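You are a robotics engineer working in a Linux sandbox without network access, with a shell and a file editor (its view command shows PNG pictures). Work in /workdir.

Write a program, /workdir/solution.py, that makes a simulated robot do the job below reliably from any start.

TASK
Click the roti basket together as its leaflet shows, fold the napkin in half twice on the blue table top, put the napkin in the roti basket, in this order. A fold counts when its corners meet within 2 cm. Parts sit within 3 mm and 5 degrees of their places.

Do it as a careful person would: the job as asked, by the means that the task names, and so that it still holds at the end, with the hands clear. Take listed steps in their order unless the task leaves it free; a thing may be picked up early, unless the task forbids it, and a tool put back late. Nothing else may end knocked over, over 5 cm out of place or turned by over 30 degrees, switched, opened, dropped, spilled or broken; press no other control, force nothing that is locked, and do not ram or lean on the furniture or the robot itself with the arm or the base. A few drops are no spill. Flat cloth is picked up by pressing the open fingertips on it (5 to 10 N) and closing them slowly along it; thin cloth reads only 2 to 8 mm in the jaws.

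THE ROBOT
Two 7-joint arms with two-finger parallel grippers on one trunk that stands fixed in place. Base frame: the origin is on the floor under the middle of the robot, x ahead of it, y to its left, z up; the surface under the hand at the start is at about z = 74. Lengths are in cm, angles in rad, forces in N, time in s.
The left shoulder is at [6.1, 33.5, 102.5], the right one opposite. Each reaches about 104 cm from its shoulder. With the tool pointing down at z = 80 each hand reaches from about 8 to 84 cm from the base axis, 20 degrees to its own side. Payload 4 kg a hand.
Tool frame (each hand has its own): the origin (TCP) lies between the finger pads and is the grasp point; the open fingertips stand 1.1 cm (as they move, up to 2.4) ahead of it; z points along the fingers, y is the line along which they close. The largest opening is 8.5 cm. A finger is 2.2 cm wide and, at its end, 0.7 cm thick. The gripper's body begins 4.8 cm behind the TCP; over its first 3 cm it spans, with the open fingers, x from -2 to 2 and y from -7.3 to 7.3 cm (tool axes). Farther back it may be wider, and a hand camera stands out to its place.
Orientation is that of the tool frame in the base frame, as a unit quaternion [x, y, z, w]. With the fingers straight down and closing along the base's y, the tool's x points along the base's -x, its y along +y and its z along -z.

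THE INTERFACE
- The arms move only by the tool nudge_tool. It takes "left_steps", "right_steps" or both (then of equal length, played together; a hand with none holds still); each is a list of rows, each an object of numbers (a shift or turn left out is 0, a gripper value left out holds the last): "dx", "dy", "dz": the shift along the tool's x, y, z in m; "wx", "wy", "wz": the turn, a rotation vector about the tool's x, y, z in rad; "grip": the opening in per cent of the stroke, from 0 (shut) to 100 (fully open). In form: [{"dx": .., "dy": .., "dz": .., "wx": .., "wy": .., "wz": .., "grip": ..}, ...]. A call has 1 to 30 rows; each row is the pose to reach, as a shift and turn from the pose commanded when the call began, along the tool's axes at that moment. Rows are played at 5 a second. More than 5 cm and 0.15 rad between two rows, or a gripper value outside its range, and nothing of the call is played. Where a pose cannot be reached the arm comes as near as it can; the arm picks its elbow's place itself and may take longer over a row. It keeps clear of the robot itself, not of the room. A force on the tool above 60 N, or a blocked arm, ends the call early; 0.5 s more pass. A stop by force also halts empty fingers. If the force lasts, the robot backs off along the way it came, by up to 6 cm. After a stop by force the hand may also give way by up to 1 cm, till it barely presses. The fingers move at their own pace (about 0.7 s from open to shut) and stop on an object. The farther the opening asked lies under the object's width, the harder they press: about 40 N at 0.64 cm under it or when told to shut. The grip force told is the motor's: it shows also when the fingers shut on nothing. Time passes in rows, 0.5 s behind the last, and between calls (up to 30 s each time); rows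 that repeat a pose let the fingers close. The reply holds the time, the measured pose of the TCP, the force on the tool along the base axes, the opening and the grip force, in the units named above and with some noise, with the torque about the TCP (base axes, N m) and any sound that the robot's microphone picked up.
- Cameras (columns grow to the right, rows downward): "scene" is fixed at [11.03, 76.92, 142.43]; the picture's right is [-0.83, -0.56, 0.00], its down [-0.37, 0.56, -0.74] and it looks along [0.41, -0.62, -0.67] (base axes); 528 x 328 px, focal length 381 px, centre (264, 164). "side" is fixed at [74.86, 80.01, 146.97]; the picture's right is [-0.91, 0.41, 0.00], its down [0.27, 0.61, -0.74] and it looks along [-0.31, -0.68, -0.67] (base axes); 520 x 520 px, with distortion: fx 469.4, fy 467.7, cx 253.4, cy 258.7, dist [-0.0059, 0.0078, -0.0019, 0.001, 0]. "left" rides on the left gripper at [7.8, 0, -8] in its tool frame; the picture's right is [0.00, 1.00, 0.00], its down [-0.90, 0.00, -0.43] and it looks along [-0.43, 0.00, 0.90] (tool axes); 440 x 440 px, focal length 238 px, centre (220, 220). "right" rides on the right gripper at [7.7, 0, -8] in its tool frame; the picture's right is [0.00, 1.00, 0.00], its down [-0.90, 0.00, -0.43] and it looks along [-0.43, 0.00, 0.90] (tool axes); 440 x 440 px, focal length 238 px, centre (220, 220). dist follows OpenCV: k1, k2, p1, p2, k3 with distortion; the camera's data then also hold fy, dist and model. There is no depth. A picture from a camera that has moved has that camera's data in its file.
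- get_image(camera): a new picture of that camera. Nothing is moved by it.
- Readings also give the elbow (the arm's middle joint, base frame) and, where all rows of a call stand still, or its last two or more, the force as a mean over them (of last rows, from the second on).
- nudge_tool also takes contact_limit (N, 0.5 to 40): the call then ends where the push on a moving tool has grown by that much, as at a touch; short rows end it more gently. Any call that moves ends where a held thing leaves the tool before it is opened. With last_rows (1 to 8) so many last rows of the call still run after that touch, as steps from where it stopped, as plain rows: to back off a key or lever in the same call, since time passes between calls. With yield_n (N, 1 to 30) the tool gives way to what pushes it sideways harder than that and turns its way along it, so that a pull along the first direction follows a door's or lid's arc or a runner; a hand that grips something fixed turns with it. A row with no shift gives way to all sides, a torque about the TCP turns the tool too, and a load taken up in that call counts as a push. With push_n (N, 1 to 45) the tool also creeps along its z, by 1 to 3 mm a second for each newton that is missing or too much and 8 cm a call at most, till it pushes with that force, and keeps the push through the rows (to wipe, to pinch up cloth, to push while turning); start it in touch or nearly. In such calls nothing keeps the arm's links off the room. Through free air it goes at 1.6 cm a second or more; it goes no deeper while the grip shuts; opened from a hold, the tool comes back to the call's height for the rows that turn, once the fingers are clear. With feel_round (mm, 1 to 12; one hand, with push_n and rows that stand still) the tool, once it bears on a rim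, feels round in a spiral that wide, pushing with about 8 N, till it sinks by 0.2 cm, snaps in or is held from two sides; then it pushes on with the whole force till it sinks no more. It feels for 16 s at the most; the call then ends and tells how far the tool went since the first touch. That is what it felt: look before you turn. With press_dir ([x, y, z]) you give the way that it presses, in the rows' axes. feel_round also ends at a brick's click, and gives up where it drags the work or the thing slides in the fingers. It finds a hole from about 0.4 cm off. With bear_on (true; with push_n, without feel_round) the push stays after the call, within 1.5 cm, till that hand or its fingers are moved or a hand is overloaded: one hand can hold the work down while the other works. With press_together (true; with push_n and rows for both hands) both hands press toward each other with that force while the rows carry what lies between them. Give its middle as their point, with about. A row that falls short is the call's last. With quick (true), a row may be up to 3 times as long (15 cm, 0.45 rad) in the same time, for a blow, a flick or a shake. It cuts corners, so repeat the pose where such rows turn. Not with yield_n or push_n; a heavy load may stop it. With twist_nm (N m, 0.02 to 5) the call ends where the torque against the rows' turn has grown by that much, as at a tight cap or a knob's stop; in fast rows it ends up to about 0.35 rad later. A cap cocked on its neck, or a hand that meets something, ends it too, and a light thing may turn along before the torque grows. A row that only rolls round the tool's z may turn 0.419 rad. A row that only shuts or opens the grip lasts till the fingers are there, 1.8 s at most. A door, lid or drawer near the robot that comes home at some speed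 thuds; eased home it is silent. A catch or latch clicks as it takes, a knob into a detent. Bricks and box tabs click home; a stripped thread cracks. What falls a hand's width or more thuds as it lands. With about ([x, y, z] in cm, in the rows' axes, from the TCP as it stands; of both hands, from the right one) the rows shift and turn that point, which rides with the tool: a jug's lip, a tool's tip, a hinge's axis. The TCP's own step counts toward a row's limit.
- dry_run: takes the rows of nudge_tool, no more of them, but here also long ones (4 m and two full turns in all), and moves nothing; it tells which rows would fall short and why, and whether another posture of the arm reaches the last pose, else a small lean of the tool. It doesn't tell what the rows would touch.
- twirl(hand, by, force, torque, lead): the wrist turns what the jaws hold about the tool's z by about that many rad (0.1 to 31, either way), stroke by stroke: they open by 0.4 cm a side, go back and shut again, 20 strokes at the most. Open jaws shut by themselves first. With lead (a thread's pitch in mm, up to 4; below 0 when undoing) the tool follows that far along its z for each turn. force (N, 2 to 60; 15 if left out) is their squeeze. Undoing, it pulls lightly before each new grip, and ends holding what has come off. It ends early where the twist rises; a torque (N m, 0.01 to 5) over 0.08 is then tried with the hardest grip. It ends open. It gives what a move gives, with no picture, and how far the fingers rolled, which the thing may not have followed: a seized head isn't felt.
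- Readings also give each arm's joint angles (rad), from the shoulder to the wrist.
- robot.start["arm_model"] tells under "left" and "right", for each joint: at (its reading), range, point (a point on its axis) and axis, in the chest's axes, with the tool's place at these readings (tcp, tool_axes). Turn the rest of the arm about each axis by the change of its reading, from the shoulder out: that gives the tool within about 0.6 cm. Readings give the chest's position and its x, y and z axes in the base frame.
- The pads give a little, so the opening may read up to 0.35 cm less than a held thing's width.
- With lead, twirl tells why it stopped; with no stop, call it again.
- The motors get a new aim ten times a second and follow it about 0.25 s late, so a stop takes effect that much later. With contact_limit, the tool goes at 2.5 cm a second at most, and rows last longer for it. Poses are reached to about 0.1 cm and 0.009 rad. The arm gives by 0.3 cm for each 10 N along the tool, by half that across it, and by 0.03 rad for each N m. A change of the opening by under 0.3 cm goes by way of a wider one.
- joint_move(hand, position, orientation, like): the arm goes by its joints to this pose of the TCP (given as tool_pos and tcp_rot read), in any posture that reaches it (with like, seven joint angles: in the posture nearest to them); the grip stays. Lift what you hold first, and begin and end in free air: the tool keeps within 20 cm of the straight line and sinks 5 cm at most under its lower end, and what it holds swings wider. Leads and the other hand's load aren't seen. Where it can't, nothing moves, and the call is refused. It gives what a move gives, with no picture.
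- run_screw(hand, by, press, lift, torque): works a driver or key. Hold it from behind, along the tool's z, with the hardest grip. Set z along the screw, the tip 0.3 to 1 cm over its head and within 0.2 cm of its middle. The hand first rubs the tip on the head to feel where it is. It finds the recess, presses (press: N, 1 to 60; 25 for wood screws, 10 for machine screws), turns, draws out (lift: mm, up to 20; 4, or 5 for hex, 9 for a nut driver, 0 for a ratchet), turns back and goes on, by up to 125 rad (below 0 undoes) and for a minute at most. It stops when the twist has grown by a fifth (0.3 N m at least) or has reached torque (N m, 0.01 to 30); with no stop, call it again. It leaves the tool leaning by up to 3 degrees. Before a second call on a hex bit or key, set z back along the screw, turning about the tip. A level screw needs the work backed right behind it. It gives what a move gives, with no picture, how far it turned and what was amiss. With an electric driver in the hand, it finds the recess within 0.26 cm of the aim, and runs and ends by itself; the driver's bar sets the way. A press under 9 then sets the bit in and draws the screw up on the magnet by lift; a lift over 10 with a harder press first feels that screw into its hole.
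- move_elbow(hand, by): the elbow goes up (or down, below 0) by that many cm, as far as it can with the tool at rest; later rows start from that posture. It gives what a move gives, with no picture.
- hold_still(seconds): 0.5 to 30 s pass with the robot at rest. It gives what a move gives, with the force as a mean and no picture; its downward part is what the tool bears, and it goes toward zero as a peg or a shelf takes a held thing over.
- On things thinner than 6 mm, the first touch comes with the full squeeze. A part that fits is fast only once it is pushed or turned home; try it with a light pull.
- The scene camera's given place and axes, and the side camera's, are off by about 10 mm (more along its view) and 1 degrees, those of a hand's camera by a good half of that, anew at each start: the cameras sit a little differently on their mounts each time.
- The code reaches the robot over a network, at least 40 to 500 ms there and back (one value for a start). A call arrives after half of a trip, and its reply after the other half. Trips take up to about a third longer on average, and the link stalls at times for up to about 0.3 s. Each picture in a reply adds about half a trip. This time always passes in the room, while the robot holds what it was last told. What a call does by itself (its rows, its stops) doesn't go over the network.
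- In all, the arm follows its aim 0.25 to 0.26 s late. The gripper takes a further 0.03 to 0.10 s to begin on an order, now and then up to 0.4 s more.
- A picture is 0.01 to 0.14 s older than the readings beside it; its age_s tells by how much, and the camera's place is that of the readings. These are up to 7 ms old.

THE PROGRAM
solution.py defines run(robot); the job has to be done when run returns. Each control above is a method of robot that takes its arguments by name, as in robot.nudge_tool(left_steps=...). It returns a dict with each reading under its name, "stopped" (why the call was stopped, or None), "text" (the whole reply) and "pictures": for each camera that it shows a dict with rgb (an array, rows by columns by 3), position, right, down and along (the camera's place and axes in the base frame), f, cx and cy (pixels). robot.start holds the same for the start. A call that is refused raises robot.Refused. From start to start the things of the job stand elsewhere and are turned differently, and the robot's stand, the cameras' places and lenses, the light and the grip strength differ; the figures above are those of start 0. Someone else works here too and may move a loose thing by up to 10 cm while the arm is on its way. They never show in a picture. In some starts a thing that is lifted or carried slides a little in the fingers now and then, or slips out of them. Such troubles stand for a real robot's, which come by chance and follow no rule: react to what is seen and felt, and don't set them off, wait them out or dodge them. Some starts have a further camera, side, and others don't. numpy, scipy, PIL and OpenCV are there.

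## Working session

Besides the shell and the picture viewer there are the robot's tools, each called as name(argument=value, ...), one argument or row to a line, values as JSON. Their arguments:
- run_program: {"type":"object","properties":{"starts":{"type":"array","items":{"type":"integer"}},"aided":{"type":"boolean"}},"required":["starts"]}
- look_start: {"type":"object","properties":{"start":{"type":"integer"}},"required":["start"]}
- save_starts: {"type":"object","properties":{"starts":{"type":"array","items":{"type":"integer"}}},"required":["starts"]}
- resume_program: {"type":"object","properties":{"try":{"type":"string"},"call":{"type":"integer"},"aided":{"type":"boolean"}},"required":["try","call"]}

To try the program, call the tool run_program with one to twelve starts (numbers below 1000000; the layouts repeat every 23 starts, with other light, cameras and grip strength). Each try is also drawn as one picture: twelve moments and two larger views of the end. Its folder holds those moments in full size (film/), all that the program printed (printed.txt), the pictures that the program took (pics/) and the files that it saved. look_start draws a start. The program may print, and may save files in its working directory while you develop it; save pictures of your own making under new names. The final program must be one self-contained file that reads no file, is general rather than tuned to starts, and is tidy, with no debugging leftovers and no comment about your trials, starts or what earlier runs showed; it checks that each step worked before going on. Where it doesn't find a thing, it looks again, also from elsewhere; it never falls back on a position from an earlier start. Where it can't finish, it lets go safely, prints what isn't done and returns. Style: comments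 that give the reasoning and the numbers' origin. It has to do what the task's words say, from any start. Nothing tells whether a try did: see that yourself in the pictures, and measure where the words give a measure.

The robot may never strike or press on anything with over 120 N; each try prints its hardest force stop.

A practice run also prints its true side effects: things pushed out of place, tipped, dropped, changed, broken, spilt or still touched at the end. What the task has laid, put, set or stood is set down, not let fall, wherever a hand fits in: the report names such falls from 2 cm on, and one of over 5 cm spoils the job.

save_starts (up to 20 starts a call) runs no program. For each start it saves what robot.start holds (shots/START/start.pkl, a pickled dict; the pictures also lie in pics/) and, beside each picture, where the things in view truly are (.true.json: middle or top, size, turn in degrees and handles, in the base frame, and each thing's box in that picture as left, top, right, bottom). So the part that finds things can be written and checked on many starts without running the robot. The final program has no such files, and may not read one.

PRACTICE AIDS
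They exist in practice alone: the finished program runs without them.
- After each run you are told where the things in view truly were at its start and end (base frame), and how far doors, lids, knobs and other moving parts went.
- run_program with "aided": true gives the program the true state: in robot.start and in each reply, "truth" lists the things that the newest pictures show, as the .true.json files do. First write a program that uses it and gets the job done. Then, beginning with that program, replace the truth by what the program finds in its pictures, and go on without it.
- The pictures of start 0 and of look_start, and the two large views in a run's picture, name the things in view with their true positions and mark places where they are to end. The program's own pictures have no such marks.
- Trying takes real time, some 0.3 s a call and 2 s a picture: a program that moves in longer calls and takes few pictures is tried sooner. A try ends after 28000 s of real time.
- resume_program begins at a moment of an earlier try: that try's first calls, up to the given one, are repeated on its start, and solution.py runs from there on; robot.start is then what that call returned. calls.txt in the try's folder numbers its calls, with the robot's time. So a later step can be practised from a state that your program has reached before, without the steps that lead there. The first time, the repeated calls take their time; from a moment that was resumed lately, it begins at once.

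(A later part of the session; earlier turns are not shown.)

```bash
cd /workdir && cat p2_vision.py
```

```text
# ------------------------------------------------------------------ pictures

def small_pose(numbers):
    """A shift in cm and a rotation vector in degrees."""
    axes = Rotation.from_rotvec(np.radians(numbers[3:])).as_matrix()
    return Pose(numbers[:3], axes)


def ramp(value, low, high):
    return np.clip((value - low) / (high - low), 0, 1)


def read(image, pixels):
    """The image's values at a table of pixels; 0 outside of it."""
    table = np.clip(pixels, -9, 9999).astype(np.float32).reshape(-1, *pixels.shape[-2:])
    if not table.size:
        return np.zeros(pixels.shape[:-1])
    values = cv2.remap(image, table[..., 0], table[..., 1], cv2.INTER_LINEAR)
    return values.reshape(pixels.shape[:-1] + image.shape[2:])


def lattice(middle, half, cell):
    """Points of a level square about `middle`; rows run along x."""
    steps = np.arange(-round(half / cell), round(half / cell) + 1) * cell
    return middle + np.stack(np.broadcast_arrays(steps[:, None], steps, 0.0), -1)


def peak_offset(before, peak, after):
    return 0.5 * (before - after) / np.minimum(before - 2 * peak + after, -1e-9)


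def largest_patch(mask):
    _, labels, stats, _ = cv2.connectedComponentsWithStats(mask.astype(np.uint8))
    if len(stats) < 2:
        return mask
    return labels == 1 + stats[1:, cv2.CC_STAT_AREA].argmax()


def colours(rgb):
    """Maps from 0 to 1 of the colours of the job's things. Ratios of channels
    do not change with the light's strength. Once the table top is balanced to
    a fixed blue, (R-G)/(R+G) is 0.53 on the basket and 0.2 at most elsewhere;
    (B-R)/(B+R) is 0.24 on the table, -0.11 on cream parts, -0.33 on wood."""
    rgb = cv2.GaussianBlur(rgb, (0, 0), 0.6) + 2
    table = rgb[(rgb[..., 2] > 1.3 * rgb[..., 0]) & (rgb[..., 1] > 50)]
    if len(table) > 0.03 * rgb[..., 0].size:
        rgb *= [0.755, 1, 1.235] / np.median(table / table[:, 1:2], axis=0)
    r, g, b = cv2.split(rgb)
    blue = ramp((b - r) / (b + r), 0.03, 0.15) * ramp(g, 25, 40)
    red = ramp((r - g) / (r + g), 0.27, 0.43)
    tan = ramp((r - b) / (r + b), 0.18, 0.28) * (1 - red)
    pale = ramp(1 - blue - red - tan, 0, 1) * ramp(g, 60, 95)
    # Warm light turns a cream part nearly tan, and its shaded side is dim.
    cream = (1 - blue - red) * (1 - 0.7 * ramp((r - b) / (r + b), 0.24, 0.32)) * ramp(g, 30, 50)
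    relief = np.tanh(8 * (g / cv2.GaussianBlur(g, (0, 0), 6) - 1))
    return dict(blue=blue, red=red, tan=tan, cream=cream, pale=pale, relief=relief)


def fingers(opening):
    """Corners of the palm, the pads and the linkages in the tool's frame."""
    gap, tip = opening / 2, tip_ahead(opening)
    # Back from the tip, inner side, outer side, half width; from pictures.
    pad = [(0, gap, gap + 0.7, 1.1), (3.7, gap, gap + 1.1, 1.2)]
    linkage = [(3.7, gap + 0.3, gap + 1.2, 1.3), (4.9, gap + 0.4, gap + 3.2, 1.5),
               (8.6, 0.9, 6.6, 1.6)]
    palm = block((-2, 2), (-3, 3), (-7, -5.3))
    return [palm] + [np.array([(x, sign * y, tip - back) for back, *sides, half in body
                               for x in (-half, half) for y in sides])
                     for sign in (1, -1) for body in (pad, linkage)]


class View:
    """A hand camera's picture. `mount` sets the camera's told place right."""

    def __init__(self, picture, mount, tool, opening):
        self.rgb = picture["rgb"].astype(np.float32)
        self.focal = picture["f"]
        # The told centre counts from the picture's corner, OpenCV from the
        # middle of the first pixel.
        self.centre = np.array([picture["cx"], picture["cy"]]) - 0.5
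        axes = np.column_stack([picture[k] for k in ("right", "down", "along")])
        self.told = Pose(picture["position"], Rotation.from_matrix(axes).as_matrix())
        self.camera = self.told @ mount
        self.tool = tool
        self.clear = np.ones(self.rgb.shape[:2], np.float32)
        self.hide(fingers(opening), tool)
        self.colour = {name: seen * self.clear
                       for name, seen in colours(self.rgb).items()}

    def project(self, points):
        local = self.camera.local(points)
        depth = np.maximum(local[..., 2:], 1e-3)
        return local[..., :2] / depth * self.focal + self.centre

    def cast(self, pixels, z):
        """Where the rays through the pixels meet the level z."""
        slope = (pixels - self.centre) / self.focal
        rays = np.insert(slope, 2, 1.0, axis=-1) @ self.camera.R.T
        return self.camera.p + rays * ((z - self.camera.p[2]) / rays[..., 2:])

    def sample(self, image, points):
        return read(image, self.project(points))

    def hull(self, points):
        """The corners, in order, of a convex body's picture: their numbers and
        pixels. A body that reaches behind the camera has none."""
        if self.camera.local(points)[:, 2].min() < 1:
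            return np.zeros(0, int), np.zeros((0, 2))
        pixels = self.project(points)
        order = cv2.convexHull(pixels.astype(np.float32), returnPoints=False)[:, 0]
        return order, pixels[order]

    def hide(self, bodies, pose):
        """Marks the picture of a thing as no use for what lies behind it."""
        for body in bodies:
            corners = self.hull(pose.point(body))[1].round().astype(np.int32)
            if len(corners):
                cv2.fillConvexPoly(self.clear, corners, 0)
                cv2.polylines(self.clear, [corners], True, 0, 3)


# -------------------------------------------------------------------- shapes

class Shape:
    """How a thing looks, in its own frame; sizes are measured in pictures.

    rest: height of the origin when the thing stands on the table.
    size: half its length, half its width, and its top over the origin.
    sure: the least score and support (see search and fit) of a true sight.
    marks: (colour, weight, points on one level), to find it by.
    bodies: corners of its convex pieces, to measure it by. They have `colour`.
    backdrop: further pieces, whose own edges are no use."""

    def __init__(self, name, rest, size, sure, marks, bodies=(), colour=None, backdrop=()):
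        self.name, self.rest, self.sure, self.marks = name, rest, sure, marks
        self.half, self.top = size[:2], size[2]
        self.bodies, self.colour, self.backdrop = bodies, colour, backdrop
        self.box = block((-size[0], size[0]), (-size[1], size[1]), (-rest, self.top))


def spread(xs, ys, z=0.0):
    return np.array([(x, y, z) for x in xs for y in ys], float)


def frame(half_x, half_y, z, step=0.7):
    """Points round a rectangle."""
    points = []
    for way in (0, 90, 180, 270):
        depth, half = (half_y, half_x) if way % 180 else (half_x, half_y)
        count = round(2 * half / step)
        for along in half * ((2 * np.arange(count) + 1) / count - 1):
            points.append(depth * heading(way) + along * heading(way + 90) + z * UP)
    return np.array(points)


def block(xs, ys, zs, bevel=0.0):
    """Corners of a box between these bounds, its edges bevelled."""
    corners = np.array(list(itertools.product(xs, ys, zs)), float)
    inward = bevel * np.sign(corners.mean(0) - corners)
    return np.vstack([corners + inward * way for way in 1 - np.eye(3)]) if bevel else corners


def ring(middle, radius, axes=np.eye(3)):
    return Pose(middle, axes).point([radius * heading(a) for a in range(0, 360, 15)])


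def post(x, y, radius, zs):
    return np.vstack([ring([x, y, z], radius) for z in zs])


def basket_shape():
    """Origin under the floor's middle, x to a wall with sockets."""
    sockets = spread((-10.9, 10.9), (-3.2, 3.2), 4.5)
    rings = np.vstack([sockets + 0.5 * heading(a) for a in range(0, 360, 60)])
    marks = [("red", 1.3, spread((-10.1, 10.1), np.arange(-10, 10.1, 0.5), 4.5)),
             ("red", 0.3, rings), ("red", -0.3, rings[:, [1, 0, 2]]),
             ("red", -0.6, frame(10.9, 10.9, 4.5)), ("red", -0.6, frame(10.9, 10.9, 0))]
    bodies = [post(x, y, 0.8, (2.8, 4.5)) for x, y, _ in sockets]
    bodies += [post(x, y, 0.3, (0, 4.48)) for x, y, _ in spread((-10.1, 10.1), (-10.1, 10.1))]
    # The walls come in pieces, as some of them may be behind the camera.
    pieces = [(flat(0, 0, way, 0), (y - 2.2, y + 2.2))
              for way in range(0, 360, 90) for y in range(-8, 9, 4)]
    bodies += [side.point(block((10, 10.31), ys, (0, 4.5), 0.09)) for side, ys in pieces]
    floor = [side.point(block((9.3, 10.2), ys, (0, 0.1))) for side, ys in pieces]
    return Shape("basket", 0.0, (11.7, 10.4, 4.5), (0.55, 0.4), marks, bodies, "red", floor)


def grid_shape():
    """Origin on the plate's top, x along it. It has 15 by 7 holes, a fin on
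    top, and a rail under each outer row of holes."""
    along, across = np.arange(-7, 8) * 1.262, np.arange(-3, 4) * 1.274
    holes = spread(along, across[1:-1])
    holes = holes[(abs(holes[:, 0]) > 3) | (holes[:, 1] != 0)]
    crossings = spread(along[1:] - 0.63, across[1:] - 0.64)
    marks = [("relief", 0.35, crossings), ("relief", -0.35, holes),
             ("pale", 0.3, frame(9.5, 4.5, 0)), ("pale", -0.3, frame(10.4, 5.4, 0))]
    xs, ys = (np.r_[-end, np.add.outer(middles, (-0.33, 0.33)).ravel(), end]
              for end, middles in ((9.77, along), (4.78, across)))
    bodies = [block(bar, ys[[0, -1]], (0, 0)) for bar in xs.reshape(-1, 2)]
    bodies += [block(xs[[0, -1]], bar, (0, 0)) for bar in ys.reshape(-1, 2)]
    bodies.append(block((-2.2, 2.2), (-0.2, 0.2), (0, 0.9)))
    rails = [block((-9.5, 9.5), (y - 0.3, y + 0.3), (-0.8, 0)) for y in (-3.85, 3.85)]
    return Shape("grid", 0.8, (9.8, 4.8, 0.9), (0.6, 0.2), marks, bodies, "pale", rails)


def trim_shape():
    """Origin on the top, x along it. It is a channel, open below."""
    along, across = np.arange(-8.2, 8.3, 0.2), (-0.3, 0, 0.3)
    top, beside = spread(along, across, -0.3), spread(along, (-1.5, 1.5), -0.3)
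    marks = [("pale", 0.6, top), ("tan", -0.5, top), ("blue", 0.4, beside),
             ("red", 0.4, beside), ("pale", -0.3, beside),
             ("pale", -0.2, spread((-9.2, -8.9, 8.9, 9.2), across, -0.3))]
    bodies = [block((-8.5, 8.5), (-0.6, 0.6), (-0.6, 0.02), 0.08)]
    bodies += [block((-8.5, 8.5), (0.2 * lip, 0.59 * lip), (-1.3, -0.3)) for lip in (-1, 1)]
    return Shape("trim", 1.3, (8.5, 0.6, 0), (0.75, 0.7), marks, bodies, "cream")


def handle_shape():
    """Origin on the bar's axis, x along it; it rests in its holder. Each leg
    ends in a collar and a peg."""
    centre = np.array([1.8, 0, -1.42])
    bend = [turn([0, 1, 0], a) for a in range(90, 181, 15)]
    rings = [ring([0, 0, 0], 0.51, bend[0]), ring([3.22, 0, -3.4], 0.51)]
    rings[1:1] = [ring(centre - 1.42 * axes[:, 0], 0.51, axes) for axes in bend]
    half = [np.vstack(pair) for pair in zip(rings, rings[1:])]
    half += [post(3.22, 0, 0.7, (-3.34, -3.57)),
             np.vstack([post(3.22, 0, 0.42, (-3.5, -4.68)), ring([3.22, 0, -4.97], 0.1)])]
    bodies = half + [body * [-1, 1, 1] for body in half]
    return Shape("handle", 5.25, (3.9, 0.7, 0.5), (0, 0.4), [], bodies, "cream")


def holder_shape():
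    """The wooden block that the handles stand in; origin on its top, x along
    their bars."""
    marks = [("tan", 0.75, spread(np.arange(-3.8, 3.9, 0.4), (-5.6, -1.5, 0, 1.5, 5.6))),
             ("blue", 0.35, frame(5.2, 6.9, 0)), ("tan", -0.75, frame(5.2, 6.9, 0)),
             ("blue", -0.35, frame(3.9, 5.6, 0))]
    return Shape("holder", 0.8, (4.3, 6.0, 0), (0.7, 0), marks)


def napkin_shape():
    inside = spread(*[np.arange(-13.5, 14, 0.75)] * 2)
    marks = [("tan", 0.7, inside), ("pale", 0.3, inside), ("blue", -0.6, frame(14, 14, 0)),
             ("blue", 0.6, frame(16, 16, 0)), ("tan", -0.6, frame(16, 16, 0))]
    return Shape("napkin", 0.1, (15.2, 15.2, 0), (0.5, 0), marks)


def leaflet_shape():
    """The board that leans back by 36 degrees; origin in the middle of its
    foot, x along the foot, and the board toward -y."""
    along = np.arange(-20.5, 21, 0.5)
    marks = [("pale", 0.5, spread(along, [-0.5], 0.7)), ("tan", -0.5, spread(along, [-0.5], 0.7)),
             ("blue", 0.5, spread(along, [0.7])), ("pale", -0.3, spread(along, [0.7]))]
    for z in (1, 4):
        marks += [("blue", -0.3, spread(along, [-0.73 * z], z)),
                  ("pale", -0.1, spread((-22.5, -21.7, 21.7, 22.5), [-0.73 * z], z))]
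    return Shape("leaflet", 0.0, (21, 0, 26.5), (0.55, 0), marks)


BASKET, GRID, TRIM, HANDLE = basket_shape(), grid_shape(), trim_shape(), handle_shape()
HOLDER, NAPKIN, LEAFLET = holder_shape(), napkin_shape(), leaflet_shape()


# ------------------------------------------------------------------- finding

def search(view, shape, middle, half, count=1):
    """The poses on the table within `half` of `middle` where the shape's marks
    fit best, each with its score, which is about 1 for a clear sight."""
    cell = 0.2 if max(shape.half) < 11 else 0.3
    size = int(max(np.hypot(*points.T[:2]).max() for *_, points in shape.marks) / cell) + 2
    half = round(half / cell) * cell
    maps = [view.sample(view.colour[colour], lattice(
        at_height(middle, TABLE + shape.rest + points[0, 2]), half + size * cell, cell))
        for colour, _, points in shape.marks]
    best, yaws = -9.0, 0.0
    for yaw in np.arange(0, 180, 3.0):
        score = 0
        for seen, (_, weight, points) in zip(maps, shape.marks):
            cells = np.round((points @ turn(UP, yaw).T)[:, :2] / cell).astype(int)
            kernel = np.zeros((2 * size + 1,) * 2, np.float32)
            np.add.at(kernel, tuple(cells.T + size), weight / len(points))
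            score = score + cv2.matchTemplate(seen, kernel, cv2.TM_CCORR)
        best, yaws = np.maximum(score, best), np.where(score > best, yaw, yaws)
    places, found = lattice(middle, half, cell), []
    for _ in range(count):
        at = np.unravel_index(best.argmax(), best.shape)
        pose = flat(*places[at][:2], yaws[at], TABLE + shape.rest)
        found.append((best[at], pose))
        taken = np.multiply(shape.half, (1.6, 1)) + 1.5
        best[(abs(pose.local(places)[..., :2]) < taken).all(-1)] = -9
    return found


def silhouette(view, shape, pose):
    """Points on the thing's outline, one in three pixels: in its own frame, in
    the picture, and the picture's direction out of the thing at each."""
    solid, sides = np.zeros_like(view.clear), [np.zeros((0, 10))]
    for number, body in enumerate([*shape.bodies, *shape.backdrop]):
        order, corners = view.hull(pose.point(body))
        if len(order):
            cv2.fillConvexPoly(solid, np.round(16 * corners).astype(np.int32), 1, shift=4)
        if number < len(shape.bodies):
            start = np.hstack([body[order], corners])
            sides.append(np.hstack([start, np.roll(start, -1, 0) - start]))
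    sides = np.vstack(sides)
    lengths = np.linalg.norm(sides[:, 8:], axis=1)
    ends = np.cumsum(lengths)
    way = np.arange(1.5, lengths.sum(), 3)
    side = np.searchsorted(ends, way)
    points = sides[side, :3] + sides[side, 5:8] * (1 - (ends[side] - way) / lengths[side])[:, None]
    pixels = view.project(pose.point(points))
    out = sides[side, :7:-1] * [1, -1] / lengths[side, None]
    keep = (read(solid, pixels + 2 * out) < 0.3) & (read(view.clear, pixels) > 0.99)
    view.ids = (side[keep], (1 - (ends[side] - way) / lengths[side])[keep], sides)  #DEV
    return points[keep], pixels[keep], out[keep]


def find_edges(view, colour, pixels, out, reach):
    """How far out from each pixel the colour ends, and how clearly. The colour
    tells which step in the picture is the edge; the step's steepest place,
    which blur does not shift, tells where it is."""
    offsets = np.arange(-reach - 2.5, reach + 2.6, 0.5)
    lines = pixels[:, None] + offsets[:, None] * out[:, None]
    rgb, own = read(view.rgb, lines), read(view.colour[colour], lines)
    slope = np.linalg.norm(rgb[:, 2:] - rgb[:, :-2], axis=-1)
    before, here, after = slope[:, 3:-5], slope[:, 4:-4], slope[:, 5:-3]
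    clearly = (own[:, :-10] - own[:, 10:]) * read(view.clear, lines)[:, 10:]
    clearly *= ramp(here, 4, 16) * (here >= before) * (here >= after)
    offsets = offsets[5:-5]
    column = (clearly * np.sqrt(here) * (1 - 0.4 * (offsets / reach) ** 2)).argmax(1)
    at = np.arange(len(pixels)), column
    fine = np.clip(peak_offset(before[at], here[at], after[at]), -1, 1)
    return offsets[column] + 0.5 * fine, ramp(clearly[at], 0.2, 0.7)


def fit(view, shape, pose, freedom, axes=None, reaches=(8, 4, 2)):
    """Moves the pose till the shape's outline lies on the picture's edges.
    `freedom` is how far it may be off along and about `axes`, or its own.
    Returns it with its support: the share of the outline that met an edge."""
    pivot = Pose(pose.p, pose.R if axes is None else axes)
    inner = pivot.inverse() @ pose

    def moved(numbers):
        return pivot @ small_pose(numbers[:6] * freedom) @ inner

    def gaps(numbers):
        # Blur and light swell or shrink the whole outline by about 0.25 pixels.
        return np.sum(view.project(moved(numbers).point(points)) * out, 1) + 0.25 * numbers[6] - goal

    def misses(numbers):
        # Stray edges count little. All edges together weigh as much as 40
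        # good to 0.3 pixels, since neighbours share their errors.
        soft = np.arcsinh(gaps(numbers) / (0.2 * reach)) * 0.2 * reach
        return np.r_[soft / 0.3 * np.sqrt(40 * weight / (weight.sum() + 20)), numbers]

    numbers = np.zeros(7)
    for reach in reaches:
        points, pixels, out = silhouette(view, shape, moved(numbers))
        if len(points) < 10:
            return pose, 0.0
        offset, weight = find_edges(view, shape.colour, pixels, out, reach)
        goal = np.sum(pixels * out, 1) + offset
        numbers = least_squares(misses, numbers, max_nfev=12).x
    # The few points on a thin thing's ends count as much as its long sides.
    met = weight * (abs(gaps(numbers)) < 1.2)
    quarter = np.round(np.arctan2(*out.T) / (np.pi / 2)) % 4
    view.last = (pixels, out, offset, weight, gaps(numbers), points)  #DEV
    return moved(numbers), np.mean([met[quarter == q].mean() for q in set(quarter)])


def table_bounds(views):
    """The blue top's near edge (x) and right end (y)."""
    points = lattice(np.array([65, 0, TABLE]), 90, 0.5)
    blue = np.max([view.sample(view.colour["blue"], points) for view in views], 0)
    top = points[largest_patch(blue > 0.7)]
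    if len(top) < 2000:
        raise Trouble("the blue table top is not in sight")
    return np.percentile(top[:, :2], 0.2, axis=0)


# --------------------------------------------------------------- calibration

def match_checks(views, pairs, middle, slack):
    """Pixels that show the same spot of the napkin in two views, as rows of
    (view, view, pixel, pixel); sought within `slack` mm of each other."""
    cell, half = 0.1, 14
    points = lattice(middle, 15, cell)
    maps, usable = [], []
    for view in views:
        checks = np.log(view.sample(view.rgb, points)[..., 2] + 10)
        maps.append(cv2.GaussianBlur(checks, (0, 0), 1) - cv2.GaussianBlur(checks, (0, 0), 6))
        cloth = view.sample(view.colour["tan"] + view.colour["pale"], points) > 0.5
        usable.append(cv2.erode(cloth.astype(np.uint8), np.ones((2 * half + 13,) * 2),
                                borderValue=0))
    rim = half + slack
    spots = np.arange(rim, len(points) - rim, 20)
    rows = []
    for (i, j), a, b in itertools.product(pairs, spots, spots):
        if not (usable[i][a, b] and usable[j][a, b]):
            continue
        likeness = cv2.matchTemplate(
            maps[j][a - rim:a + rim + 1, b - rim:b + rim + 1],
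            maps[i][a - half:a + half + 1, b - half:b + half + 1], cv2.TM_CCOEFF_NORMED)
        u, w = np.unravel_index(likeness.argmax(), likeness.shape)
        if likeness[u, w] > 0.8 and 0 < min(u, w) and max(u, w) < 2 * slack:
            shift = np.array([u - slack + peak_offset(*likeness[u - 1:u + 2, w]),
                              w - slack + peak_offset(*likeness[u, w - 1:w + 2]), 0])
            rows.append((i, j, *views[i].project(points[a, b]),
                         *views[j].project(points[a, b] + cell * shift)))
    return np.array(rows).reshape(-1, 6)


def fit_mount(views, middle):
    """The camera's error on its mount, as the one that makes all views of the
    flat, checked napkin agree; None if they don't. The checks repeat every
    3 cm, so views from like sides come first, and several depths are tried."""
    def misses(numbers):
        ends = np.zeros((2, len(rows), 3))
        for k, view in enumerate(views):
            view.camera = view.told @ small_pose(numbers)
            for end in (0, 1):
                own = rows[:, end] == k
                ends[end, own] = view.cast(rows[own, 2 + 2 * end:4 + 2 * end], middle[2])
        return np.r_[(ends[0] - ends[1])[:, :2].ravel(), 0.03 * numbers]

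    pairs = list(itertools.combinations(range(len(views)), 2))
    alike = [(i, j) for i, j in pairs if views[i].told.R[:, 0] @ views[j].told.R[:, 0] > 0.3]
    for depth in (0, -1.2, 1.2):
        numbers, rows = np.array([0, 0, depth, 0, 0, 0.0]), np.zeros((0, 6))
        for some, slack in ((alike, 14), (pairs, 12), (pairs, 6), (pairs, 3)):
            misses(numbers)
            rows = match_checks(views, some, middle, slack)
            numbers = least_squares(misses, numbers, loss="cauchy",
                                    f_scale=0.3 if slack > 10 else 0.03).x
        if np.sum(abs(misses(numbers)) < 0.04) > max(1.3 * len(rows), 700):
            return small_pose(numbers)
    return None
```

```bash
cd /workdir && cat p3_scene.py
```

```text
# --------------------------------------------------------------------- scene

# How far a thing that stands on the table may be off its presumed pose.
STANDING = np.array([1, 1, 0.02, 0.05, 0.05, 5])

# Places to look from: hand, x from the table's near edge, y from the robot's
# middle, height, and the tool's heading and lean. A lean of 25 degrees points
# the camera straight down.
LOOKOUTS = [("right", 9, -28, 112, 0, 32), ("left", 9, 22, 112, 0, 32),
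            ("right", -2, -36, 108, 0, 24), ("left", -2, 36, 108, 0, 24),
            ("right", 24, -38, 102, -10, 35), ("left", 18, 40, 102, 10, 32),
            ("right", 18, -12, 104, 10, 32), ("right", 10, -46, 102, -20, 28)]


def aligned(pose, like):
    """Basket and parts look the same after half a turn."""
    return pose @ flat(0, 0, 180, 0) if pose.R[:, 0] @ like.R[:, 0] < 0 else pose


def distance(a, b):
    return np.linalg.norm((a.p - b.p)[:2])


def overlap(shape, pose, other_shape, other_pose, margin=0.0):
    """The area that two things share on the table, the first one widened."""
    def outline(shape, pose, margin):
        corners = shape.box[[0, 2, 6, 4]]
        return pose.point(corners + margin * np.sign(corners))[:, :2].astype(np.float32)

    return cv2.intersectConvexConvex(outline(shape, pose, margin),
                                     outline(other_shape, other_pose, 0))[0]


def gripper(opening):
    """Points on the fingers, and on the camera and the box opposite it."""
    backs, gap = np.arange(0, 11.0), opening / 2
    widths = np.interp(backs, (0, 3.7, 4.9, 8.6), (gap + 0.7, gap + 1.2, gap + 3.2, 6.6))
    sides = [spread((-1.2, 1.2), (-y, y), TIP - back) for back, y in zip(backs, widths)]
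    housing = [spread((-5.9, 0, 5, 10.1), (-4.5, 0, 4.5), -back) for back in (7.5, 13)]
    return np.vstack(sides + housing)


class Scene:
    """Where the things are, as last seen."""

    def __init__(self, arms):
        self.arms = arms
        self.mount = dict.fromkeys(HANDS, small_pose(np.zeros(6)))
        self.near_edge = self.right_end = None
        self.loose = {shape: [] for shape in
                      (BASKET, GRID, TRIM, HANDLE, HOLDER, NAPKIN, LEAFLET)}
        self.seated = []    # (shape, pose in the basket's frame)

    @property
    def basket(self):
        return self.loose[BASKET][0]

    def look(self, hand):
        picture = self.arms.robot.get_image(camera=hand)["pictures"][hand]
        return View(picture, self.mount[hand], self.arms.pose(hand), self.arms.opening(hand))

    def park(self, hand):
        """Beside the trunk, clear of the other hand's work and of the room's
        wall, which is just past the table's right end."""
        rest = Pose([27, 46, 106], down(50))
        if hand == "right":
            rest = Pose([25, max(self.right_end + 17, -50), 106], down(0))
        if np.linalg.norm(self.arms.pose(hand).p - rest.p) > 2:
            self.arms.travel(hand, rest, grip=STROKE)

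    def clear_way_for(self, hand):
        self.park(HANDS[1 - HANDS.index(hand)])

    def sightings(self, view, shape, middle, half):
        """Poses of loose things of this shape in the view, with their scores."""
        found = []
        for score, pose in search(view, shape, middle, half, count=3) if shape.marks else ():
            support = 0.0
            if score >= shape.sure[0] and shape.bodies:
                pose, support = fit(view, shape, pose, STANDING)
            if (score >= shape.sure[0] and support >= shape.sure[1]
                    and self.on_table(view, shape, pose)):
                found.append((score + support, pose))
        return found

    def on_table(self, view, shape, pose):
        """What is in the basket or printed on the leaflet is no loose thing."""
        x, y, _ = pose.p
        if not (0 < x - self.near_edge < 68 and 0 < y - self.right_end < 125):
            return False
        sight = pose.p + np.outer(np.linspace(0, 1, 40), view.camera.p - pose.p)
        skip = [s for s in self.loose if s is shape or s not in (BASKET, LEAFLET)]
        return self.clearance(sight, skip) > 0

    def survey(self, wanted):
        """Looks from one place after another till it has found as many things
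        of each shape as `wanted` says."""
        found = {shape: [] for shape in wanted}
        for number, (hand, x, y, z, side, lean) in enumerate(LOOKOUTS):
            self.clear_way_for(hand)
            y = max(y, self.right_end + 16)
            self.arms.travel(hand, Pose([self.near_edge + x, y, z], down(side, lean)), STROKE)
            view = self.look(hand)
            middle = view.cast(view.centre - (0, 50), TABLE)
            for shape, count in wanted.items():
                found[shape] += self.sightings(view, shape, middle, 38)
                poses = []
                for _, pose in sorted(found[shape], key=lambda f: -f[0]):
                    if all(overlap(shape, pose, shape, other, 0.5) < 3 for other in poses):
                        poses.append(pose)
                found[shape] = [f for f in found[shape] if f[1] in poses]
                like = (self.loose[shape] + poses)[:1]
                if poses:
                    self.loose[shape] = [aligned(pose, *like) for pose in poses[:count]]
            # A leaflet that the first looks miss is far from the work.
            missing = [shape.name for shape, count in wanted.items()
                       if len(found[shape]) < count and (shape is not LEAFLET or number < 1)]
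            if not missing:
                return
        raise Trouble("not found: " + ", ".join(missing))

    def first_look(self):
        """Finds the table and the napkin, calibrates both hand cameras on the
        napkin, and then finds all other things."""
        for hand, y in zip(HANDS, (28, -28)):
            self.arms.unwind(hand, Pose([40, y, 112], down(0, 25)))
        self.near_edge, self.right_end = table_bounds([self.look(hand) for hand in HANDS])
        self.survey({NAPKIN: 1})
        for hand in HANDS:
            self.calibrate(hand)
        self.survey({LEAFLET: 1, BASKET: 1, NAPKIN: 1, HOLDER: 1, GRID: 2, TRIM: 2})
        self.loose[HANDLE] = [self.loose[HOLDER][0] @ flat(0, y, 0, HANDLE.rest - HOLDER.rest)
                              for y in (-3.5, 3.5)]

    def calibrate(self, hand):
        arms, own = self.arms, 1 if hand == "left" else -1
        self.clear_way_for(hand)
        for shift in (0, -4):
            middle, views = self.loose[NAPKIN][0].p, []
            for side, lean, away in ((0, 15, 36), (-90, 25, 24), (-40, 0, 22),
                                     (20, -10, 22), (90, 0, 24)):
                axes = down(own * side, lean)
                back = axes @ (CAMERA + away * SIGHT)
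                options = [Pose(middle - back + (shift - 3, own * y, 0), axes)
                           for y in range(4, 17, 3)]
                goal = min(options, key=lambda pose: max(arms.strain(hand, pose), 0.8))
                (arms.go if views else arms.travel)(hand, goal, grip=STROKE)
                views.append(self.look(hand))
            mount = fit_mount(views, middle)
            if mount:
                self.mount[hand] = mount
                return
            self.survey({NAPKIN: 1})
        raise Trouble(f"the {hand} hand's camera could not be calibrated")

    def refine(self, view, shape, expected, start=None):
        """Measures a loose thing where it is expected, and notes its pose."""
        pose, support = fit(view, shape, start or expected, STANDING)
        if support < shape.sure[1]:
            raise Mishap(f"a {shape.name} is not where it was")
        self.loose[shape] = [pose] + [p for p in self.loose[shape] if p is not expected]
        return pose

    def locate(self, view, shape, expected):
        """The same for a thing that somebody may have moved by up to 10 cm."""
        others = [pose for pose in self.loose[shape] if pose is not expected]
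        found = [(score, pose) for score, pose in self.sightings(view, shape, expected.p, 11)
                 if all(distance(pose, other) > 3 for other in others)]
        pose = max(found, key=lambda f: f[0], default=(0, expected))[1]
        start = Pose(at_height(pose.p, expected.p[2]), aligned(pose, expected).R)
        return self.refine(view, shape, expected, start)

    def hide_seated(self, view):
        """Seated trims and handles cover edges of the basket."""
        for shape, seat in self.seated:
            if shape is not GRID:
                view.hide(shape.bodies, self.basket @ seat)
        return view

    def things(self):
        for shape, poses in self.loose.items():
            yield from ((shape, pose) for pose in poses)
        yield from ((shape, self.basket @ seat) for shape, seat in self.seated)

    def clearance(self, points, skip=()):
        """The least gap from the points to the room's wall and to the things,
        but for the shapes and poses in `skip`."""
        gap = points[:, 1].min() - self.right_end
        for shape, pose in self.things():
            if shape is NAPKIN or shape in skip or pose in skip:
                continue
            x, y, z = pose.local(points).T
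            across = 0.81 * y + 0.59 * z if shape is LEAFLET else abs(y) - shape.half[1]
            gap = min(gap, np.max([abs(x) - shape.half[0], across, z - shape.top], 0).min())
        return gap
```

```bash
cd /workdir && cat p4_basket.py p6_main.py
```

```text
# ------------------------------------------------------------------ assembly

# How a part is handled; lengths are measured in pictures and by touch.
# seats: its places in the basket's frame.
# tips: where the fingertips hold it, over its origin.
# width: what the opening then reads; gape: the opening on the way to it.
# entry: how far over its seat it first can touch the basket.
# carry: the height at which it passes over all that is on the table by then.
# pitches, rolls: leans of the tool along and across it that still hold it well.
Part = namedtuple("Part", "shape seats tips width gape entry carry pitches rolls")

# In the leaflet's order. A grid is held by its fin and only laid in; trims
# and handles snap in.
GRIDS = Part(GRID, [flat(x, 0, 90, 1.2) for x in (-5.05, 5.05)],
             0.2, 0.4, 2.4, 4.1, 81.8, (0, -12, 12), (0,))
TRIMS = Part(TRIM, [flat(0, y, 0, 5.0) for y in (-10.13, 10.13)],
             -1.05, 1.2, 2.4, 1.0, 82.0, (0, -10, 10, 20, 30), (0, -10, 10, -20, 20))
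HANDLES = Part(HANDLE, [flat(x, 0, 90, 8.1) for x in (-10.9, 10.9)],
               -1.1, 1.0, 2.8, 1.4, 88.5, (0, -15, 15, -25, 25, -35, 35),
               (0, -15, 15, -25, 25, -35, 35))

# take, hold: the tool in the part's frame as it comes to it and as it holds it.
# goal: the part's pose in the base frame; seat: None for a stop on the table.
Plan = namedtuple("Plan", "cost hand take hold goal seat")
AWKWARD = 2.0   # a plan that costs more is near the end of reach, or near a thing


def grasps(part):
    """The ways to hold a part, as (cost, take, hold)."""
    for side, pitch, roll in itertools.product((0, 180), part.pitches, part.rolls):
        rolled, cost = turn([1, 0, 0], roll), abs(pitch) / 40 + abs(roll) / 40
        if part is HANDLES:
            hold = Pose([0, 0, 0], rolled @ down(side, pitch)).backed(TIP + part.tips)
            yield cost, hold, hold
            continue
        # A leaning finger's corner is lower than the middle of its tip.
        hold = tips_at((part.tips + 1.1 * abs(np.sin(np.radians(pitch)))) * UP, down(side, pitch))
        # Rolled fingers tip a trim over its lower edge as they close.
        foot = flat(0, 0, 0, -part.shape.rest)
        take = foot @ Pose([0, 0, 0], rolled) @ foot.inverse() @ hold
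        yield cost, take if roll else hold, hold


class Assembly:
    """Puts the basket together."""

    def __init__(self, scene):
        self.scene, self.arms = scene, scene.arms

    # Planning

    def effort(self, hand, poses, points=None, skip=()):
        """The cost of having the hand at these poses; `points` on the tool
        have to be clear of the things at the first."""
        strain = max(self.arms.strain(hand, pose) for pose in poses)
        across = poses[0].p[1] * (1 if hand == "right" else -1)
        cost = strain ** 2 + 20 * max(0, strain - 0.85) + max(0, across - 15) / 50
        if points is not None and cost < 6 * AWKWARD:
            cost += 5 * max(0, 0.7 - self.scene.clearance(poses[0].point(points), skip))
        return cost

    def swing(self, hand, hold, start, goal, step=3.5):
        """Tool poses that carry a thing level from start to goal. Of the two
        ways round it takes the one that is easier on the wrist."""
        short, ways = wrap(goal.yaw - start.yaw), []
        for angle in (short, short - np.copysign(360, short)):
            count = int(max(distance(start, goal) / step, abs(angle) / (2 * step))) + 1
            poses = [Pose(start.p + f * (goal.p - start.p), turn(UP, f * angle) @ start.R) @ hold
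                     for f in np.arange(1, count + 1) / count]
            ways.append((self.effort(hand, poses) + abs(angle) / 600, poses))
        return min(ways, key=lambda way: way[0])

    def lift(self, part, pose):
        """The shifts that take a part up from the table. A grid that may have
        the napkin's edge on it is drawn out from under it first."""
        napkin, out = self.scene.loose[NAPKIN][0], np.zeros(3)
        on_table = pose.p[2] < TABLE + GRID.rest + 0.1
        if part.shape is GRID and on_table and overlap(GRID, pose, NAPKIN, napkin, 0.3):
            out[1] = np.copysign(4, pose.p[1] - napkin.p[1])
        return [2 * UP, 2 * UP + out, (part.carry - pose.p[2]) * UP + out]

    def takes(self, part, pose, rolled=True):
        """Plans that end with the part in the hand."""
        body, lifted, plans = gripper(part.gape), self.lift(part, pose)[-1], []
        for hand, (cost, take, hold) in itertools.product(HANDS, grasps(part)):
            if rolled or take is hold:
                tool = pose @ take
                cost += self.effort(hand, [tool, tool.shifted(lifted)], body, (pose, HOLDER))
                plans.append(Plan(cost, hand, take, hold, None, None))
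        return sorted(plans, key=lambda plan: plan.cost)

    def extend(self, part, pose, plans, seat):
        """The best of the plans, led on to a seat."""
        basket, body, options = self.scene.basket, gripper(part.gape), []
        for plan, flip in itertools.product(plans, (0, 180)):
            goal = basket @ seat @ flat(0, 0, flip, 0)
            tool = goal @ plan.hold
            poses = [tool, tool.shifted((part.carry - goal.p[2]) * UP),
                     tool.shifted(self.aside(part, goal, plan.hold))]
            cost = self.effort(plan.hand, poses, body[body[:, 2] < -4], (pose,))
            options.append(plan._replace(cost=plan.cost + cost, goal=goal, seat=seat))
        options.sort(key=lambda plan: plan.cost)
        return min((plan._replace(cost=plan.cost + self.swing(
            plan.hand, plan.hold, pose, plan.goal, 12)[0] / 2) for plan in options[:8]),
            key=lambda plan: plan.cost)

    def stopover(self, part, pose, seats):
        """A plan to a free spot from which the part can be put in directly."""
        scene, shape = self.scene, part.shape
        upright = [hold for cost, _, hold in grasps(part) if cost == 0]
        first = [plan for plan in self.takes(part, pose) if plan.cost < 6 * AWKWARD][:4]
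        spots = []
        for x, y, yaw in itertools.product(range(4, 45, 2), range(-54, 40, 2), range(0, 180, 30)):
            spot = flat(scene.near_edge + x, y, yaw, TABLE + shape.rest)
            corners = spot.point(shape.box)
            if corners[:, 0].min() < scene.near_edge + 2.5 or distance(spot, pose) > 45:
                continue
            # A trim is taken too low to be set on the cloth; a grid is not.
            cloth = overlap(shape, spot, NAPKIN, scene.loose[NAPKIN][0], 1)
            if cloth and part is TRIMS or any(
                    overlap(shape, spot, other, at, 3 if part is TRIMS else 1)
                    for other, at in scene.things() if other is not NAPKIN and at is not pose):
                continue
            reach = min(self.effort("right", [spot @ hold]) for hold in upright)
            spots.append((reach + (cloth > 0) + cloth / 200 + distance(spot, pose) / 60,
                          spot.shifted(0.15 * (cloth > 0) * UP)))
        plans = []
        for cost, spot in sorted(spots, key=lambda s: s[0])[:15]:
            second = self.takes(part, spot, rolled=False)
            cost += min(self.extend(part, spot, second, seat).cost for seat in seats)
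            for plan, flip in itertools.product(first, (0, 180)):
                goal = spot @ flat(0, 0, flip, 0)
                more = self.effort(plan.hand, [goal @ plan.hold], gripper(part.gape), (pose,))
                more += self.swing(plan.hand, plan.hold, pose, goal, 12)[0] / 2
                plans.append(plan._replace(cost=plan.cost + cost + more, goal=goal))
        return min(plans, key=lambda plan: plan.cost, default=None)

    def choose(self, part, seats):
        """The next part and its plan. The one nearest to the basket goes first,
        as it is most in the way, to a seat that leaves the other a good one."""
        poses = sorted(self.scene.loose[part.shape], key=lambda p: distance(p, self.scene.basket))
        table = []
        for pose in poses:
            takes = self.takes(part, pose, rolled=False)
            table.append([self.extend(part, pose, takes, seat) for seat in seats])
        order = min(itertools.permutations(range(len(seats))), key=lambda order: sum(
            min(row[k].cost, np.inf if part is HANDLES else 4 * AWKWARD)
            for row, k in zip(table, order)))
        plan = table[0][order[0]]
        if plan.cost > AWKWARD and part is not HANDLES:
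            stop = self.stopover(part, poses[0], seats)
            if stop and stop.cost + 0.5 < plan.cost:
                plan = stop
        return poses[0], plan

    # Handling

    def approach(self, hand, shape, pose, take, gape):
        """Brings the open fingers round a thing, looking twice on the way.
        Returns its pose, or None if it has been moved and needs a new plan."""
        arms, scene = self.arms, self.scene
        scene.clear_way_for(hand)
        arms.travel(hand, (pose @ take).backed(8), STROKE)
        for find, leeway, backs in ((scene.locate, 3, (4, 2.2)), (scene.refine, 0.6, (1.8,))):
            seen = find(scene.hide_seated(scene.look(hand)), shape, pose)
            if distance(seen, pose) > leeway or abs(wrap(seen.yaw - pose.yaw)) > 5 * leeway:
                return None
            pose = seen
            arms.go(hand, *((pose @ take).backed(back) for back in backs), grip=gape)
        arms.move(hand, pose @ take, step=0.3, contact_limit=3)
        return pose

    def pick(self, part, pose, plan):
        """Closes the fingers on the part. Returns its pose in the camera's frame."""
        arms, scene, hand = self.arms, self.scene, plan.hand
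        if plan.take is not plan.hold:
            # The lower of two rolled fingers meets the table first, and it
            # rises as they close.
            arms.grip([hand], part.width + 0.5)
            arms.move(hand, pose @ plan.take, step=0.2, contact_limit=2)
        if arms.reply["stopped"]:
            arms.go(hand, arms.pose(hand).shifted(0.1 * UP))
        arms.grip([hand], 0)
        if abs(arms.opening(hand) - part.width) > 0.22:
            raise Mishap(f"the fingers missed a {part.shape.name}")
        scene.loose[part.shape].pop(0)
        view = scene.look(hand)
        seen = view.tool @ plan.hold.inverse()
        if plan.take is plan.hold:
            tilt = 2.0 if part is HANDLES else 0.05   # it has play in its holder
            seen = fit(view, part.shape, pose, [0.3, 0.3, 0.02, tilt, 0.05, 3])[0]
        return view.camera.inverse() @ seen

    def carry(self, part, plan, start, goal):
        """Lifts the held part and takes it over the things to above the goal."""
        arms, hand = self.arms, plan.hand
        *first, last = self.lift(part, start)
        tool = arms.pose(hand)
        arms.go(hand, *map(tool.shifted, first), step=0.5)
        # It turns only where it has room in front of the leaflet.
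        x, y, z = start.p + last
        start = flat(min(x, self.scene.near_edge + 33), y, start.yaw, z)
        way = self.swing(hand, plan.hold, start, Pose(at_height(goal.p, z), goal.R))[1]
        arms.go(hand, tool.shifted(last), start @ plan.hold, *way, step=3.5)

    def set_down(self, part, plan):
        """From above the plan's goal on the table."""
        arms, hand, tool = self.arms, plan.hand, plan.goal @ plan.hold
        arms.go(hand, tool.shifted(1.8 * UP), step=2)
        arms.move(hand, tool.shifted(0.05 * UP), step=0.2, contact_limit=2)
        self.scene.loose[part.shape].append(plan.goal)
        self.let_go(hand, part.gape)

    def let_go(self, hand, gape):
        self.arms.grip([hand], gape)
        self.arms.go(hand, self.arms.pose(hand).backed(4.5), step=1.5)

    def aside(self, part, goal, hold):
        """From a seat to where the camera sees the held part against the plain
        table, 3 cm outside the wall. A grid's holes show against anything."""
        rise = (part.entry + 0.7) * UP
        if part is GRIDS:
            return rise
        out = unit(at_height(goal.p - self.scene.basket.p, 0))
        camera = (goal @ hold).point(CAMERA) + rise
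        sights = goal.p + rise - camera - np.outer((0, part.shape.rest), UP)
        behind = camera + sights * (TABLE - camera[2]) / sights[:, 2:]
        return rise + out * np.clip(3 - min((behind - goal.p) @ out), 0, 8)

    def measure_held(self, hand, part, held):
        """The part's pose in the camera's frame. It may have slid along the
        pads, so the fit also starts from some way off."""
        view = self.scene.look(hand)
        pose, axes = view.camera @ held, view.tool.R
        roll = 2.0 if part is HANDLES else 0.3
        best, support = fit(view, part.shape, pose, [0.05, 0.03, 0.05, roll, 0.5, 0.3], axes, (4, 2))
        support += 0.1
        for x, z in ((0, 0), (-0.7, 0), (0.7, 0), (0, -0.6), (0, 0.6)):
            start = pose.shifted(axes @ [x, 0, z])
            slid, more = fit(view, part.shape, start, [0.5, 0.03, 0.5, 2 * roll, 5, 0.5], axes)
            if more > support:
                best, support = slid, more
        return view.camera.inverse() @ best

    def aim(self, hand, part, held, seat):
        """The tool's pose that seats the held part. Part and basket are taken
        in the same picture, so errors of the arm and the camera drop out."""
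        scene = self.scene
        for find in (scene.refine, scene.locate):
            view = scene.hide_seated(scene.look(hand))
            pose = view.camera @ held
            view.hide(pose.point(part.shape.box))
            try:
                goal = aligned(find(view, BASKET, scene.basket) @ seat, pose)
                return goal @ pose.inverse() @ view.tool
            except Mishap:
                self.arms.go(hand, view.tool.shifted(3 * UP), view.tool.shifted(3 * UP).backed(15))
        raise Trouble("the basket is out of sight")

    def insert(self, part, plan, held):
        """From above the seat. A part that is in line goes in with no force.
        One that is stopped is never pushed: it would jump out of the fingers."""
        arms, scene, hand = self.arms, self.scene, plan.hand
        tool = plan.goal @ plan.hold
        for _ in range(5):
            goal = aligned(scene.basket @ plan.seat, plan.goal)
            arms.go(hand, tool.shifted(self.aside(part, goal, plan.hold)), step=2)
            held = self.measure_held(hand, part, held)
            # A grid is as long as the rim is wide inside, and the rim overhangs
            # its seat: it passes the rim nearer to the middle.
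            inward = 0.5 * (part is GRIDS) * unit(at_height(scene.basket.p - goal.p, 0))
            over = (part.entry + 0.6) * UP + inward
            for _ in range(3):
                arms.go(hand, tool.shifted(over), step=2)
                before, tool = tool, self.aim(hand, part, held, plan.seat)
                if np.linalg.norm(tool.p - before.p) < 0.3:
                    break
            way = [tool.shifted(over - 0.2 * UP)]
            if part is GRIDS:
                way += [tool.shifted(1.5 * UP + inward), tool.shifted(1.2 * UP)]
            arms.move(hand, *way, tool.shifted(-0.1 * UP), step=0.2, contact_limit=3)
            if self.seat(hand, part, tool):
                scene.seated.append((part.shape, plan.seat))
                return self.let_go(hand, part.gape)
            arms.go(hand, arms.pose(hand).shifted(0.3 * UP + inward), tool.shifted(over), step=0.4)
        raise Trouble(f"a {part.shape.name} does not go into its place")

    def seat(self, hand, part, tool):
        """Whether the part is home; presses one that has to snap."""
        arms = self.arms
        if "left the tool" in (arms.reply["stopped"] or ""):
            arms.fail(hand)
        short = arms.pose(hand).p[2] - tool.p[2]
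        if part is GRIDS:
            return short < 0.15
        for force in (8, 14):
            if arms.heard("snap") or short > 0.4:
                break
            arms.nudge(**{hand + "_steps": [{}] * 8}, push_n=force,
                       press_dir=(-UP @ tool.R).tolist())
        return arms.heard("snap")

    def install(self, part):
        """Brings both parts of a kind to their seats."""
        scene = self.scene
        for _ in range(10):
            taken = [seat for _, seat in scene.seated]
            seats = [seat for seat in part.seats if seat not in taken]
            if not seats:
                return
            pose, plan = self.choose(part, seats)
            try:
                pose = self.approach(plan.hand, part.shape, pose, plan.take, part.gape)
                if pose is None:
                    continue
                held = self.pick(part, pose, plan)
                if plan.seat:
                    self.carry(part, plan, pose, plan.goal.shifted(self.aside(part, plan.goal, plan.hold)))
                    self.insert(part, plan, held)
                else:
                    self.carry(part, plan, pose, plan.goal)
                    self.set_down(part, plan)
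            except Mishap as mishap:
                print(f"{mishap}; looking again")
                self.let_go(plan.hand, part.gape)
                scene.survey({BASKET: 1, part.shape: len(seats)})
        raise Trouble(f"the {part.shape.name}s could not be put in")

    def move_basket(self, goal):
        """The right hand takes the basket by the middle of a wall with sockets,
        0.5 cm over the grids, and carries it just clear of the table."""
        arms, scene, hand = self.arms, self.scene, "right"
        for _ in range(4):
            options = []
            for wall, side, lean, flip in itertools.product(
                    (-10.1, 10.1), (90, -90), (0, 12, -12), (0, 180)):
                hold, end = tips_at([wall, 0, 1.7 + abs(lean) / 50], down(side, lean)), goal @ flat(0, 0, flip, 0)
                cost = self.effort(hand, [scene.basket @ hold], gripper(3.2), (BASKET, GRID, TRIM))
                cost += self.swing(hand, hold, scene.basket, end, 12)[0] + abs(lean) / 20
                options.append((cost, hold, end))
            _, hold, end = min(options, key=lambda option: option[0])
            start = self.approach(hand, BASKET, scene.basket, hold, 3.2)
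            if start:
                break
        arms.grip([hand], 0)
        # It turns 3 cm farther from the napkin, which its corners would sweep.
        wide = end.shifted([0, -3, 1.4])
        away = Pose([start.p[0], min(start.p[1], wide.p[1]), wide.p[2]], start.R)
        arms.go(hand, start.shifted(1.4 * UP) @ hold, step=0.4)
        arms.go(hand, away @ hold, *self.swing(hand, hold, away, wide, 2)[1],
                end.shifted(1.4 * UP) @ hold, step=2)
        arms.move(hand, end @ hold, step=0.3, contact_limit=6)
        scene.loose[BASKET] = [end]
        self.let_go(hand, 3.2)
        arms.go(hand, (end @ hold).backed(9), grip=STROKE)
        scene.locate(scene.hide_seated(scene.look(hand)), BASKET, end)


# ----------------------------------------------------------------------- job

def places(scene):
    """Where the folded napkin's closed corner is to lie, and the basket."""
    napkin = scene.loose[NAPKIN][0]
    x, y = max(39, scene.near_edge + 6.5), min(8, scene.loose[HOLDER][0].p[1] - 19)
    basket_y = min(y - 34, napkin.point(NAPKIN.box)[:, 1].min() - 13.5)
    return np.array([x, y, TABLE]), flat(x + 0.34 * (y - basket_y), basket_y, -7)


def assemble(scene):
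    assembly = Assembly(scene)
    assembly.install(GRIDS)
    assembly.install(TRIMS)
    assembly.move_basket(places(scene)[1])
    assembly.install(HANDLES)
```

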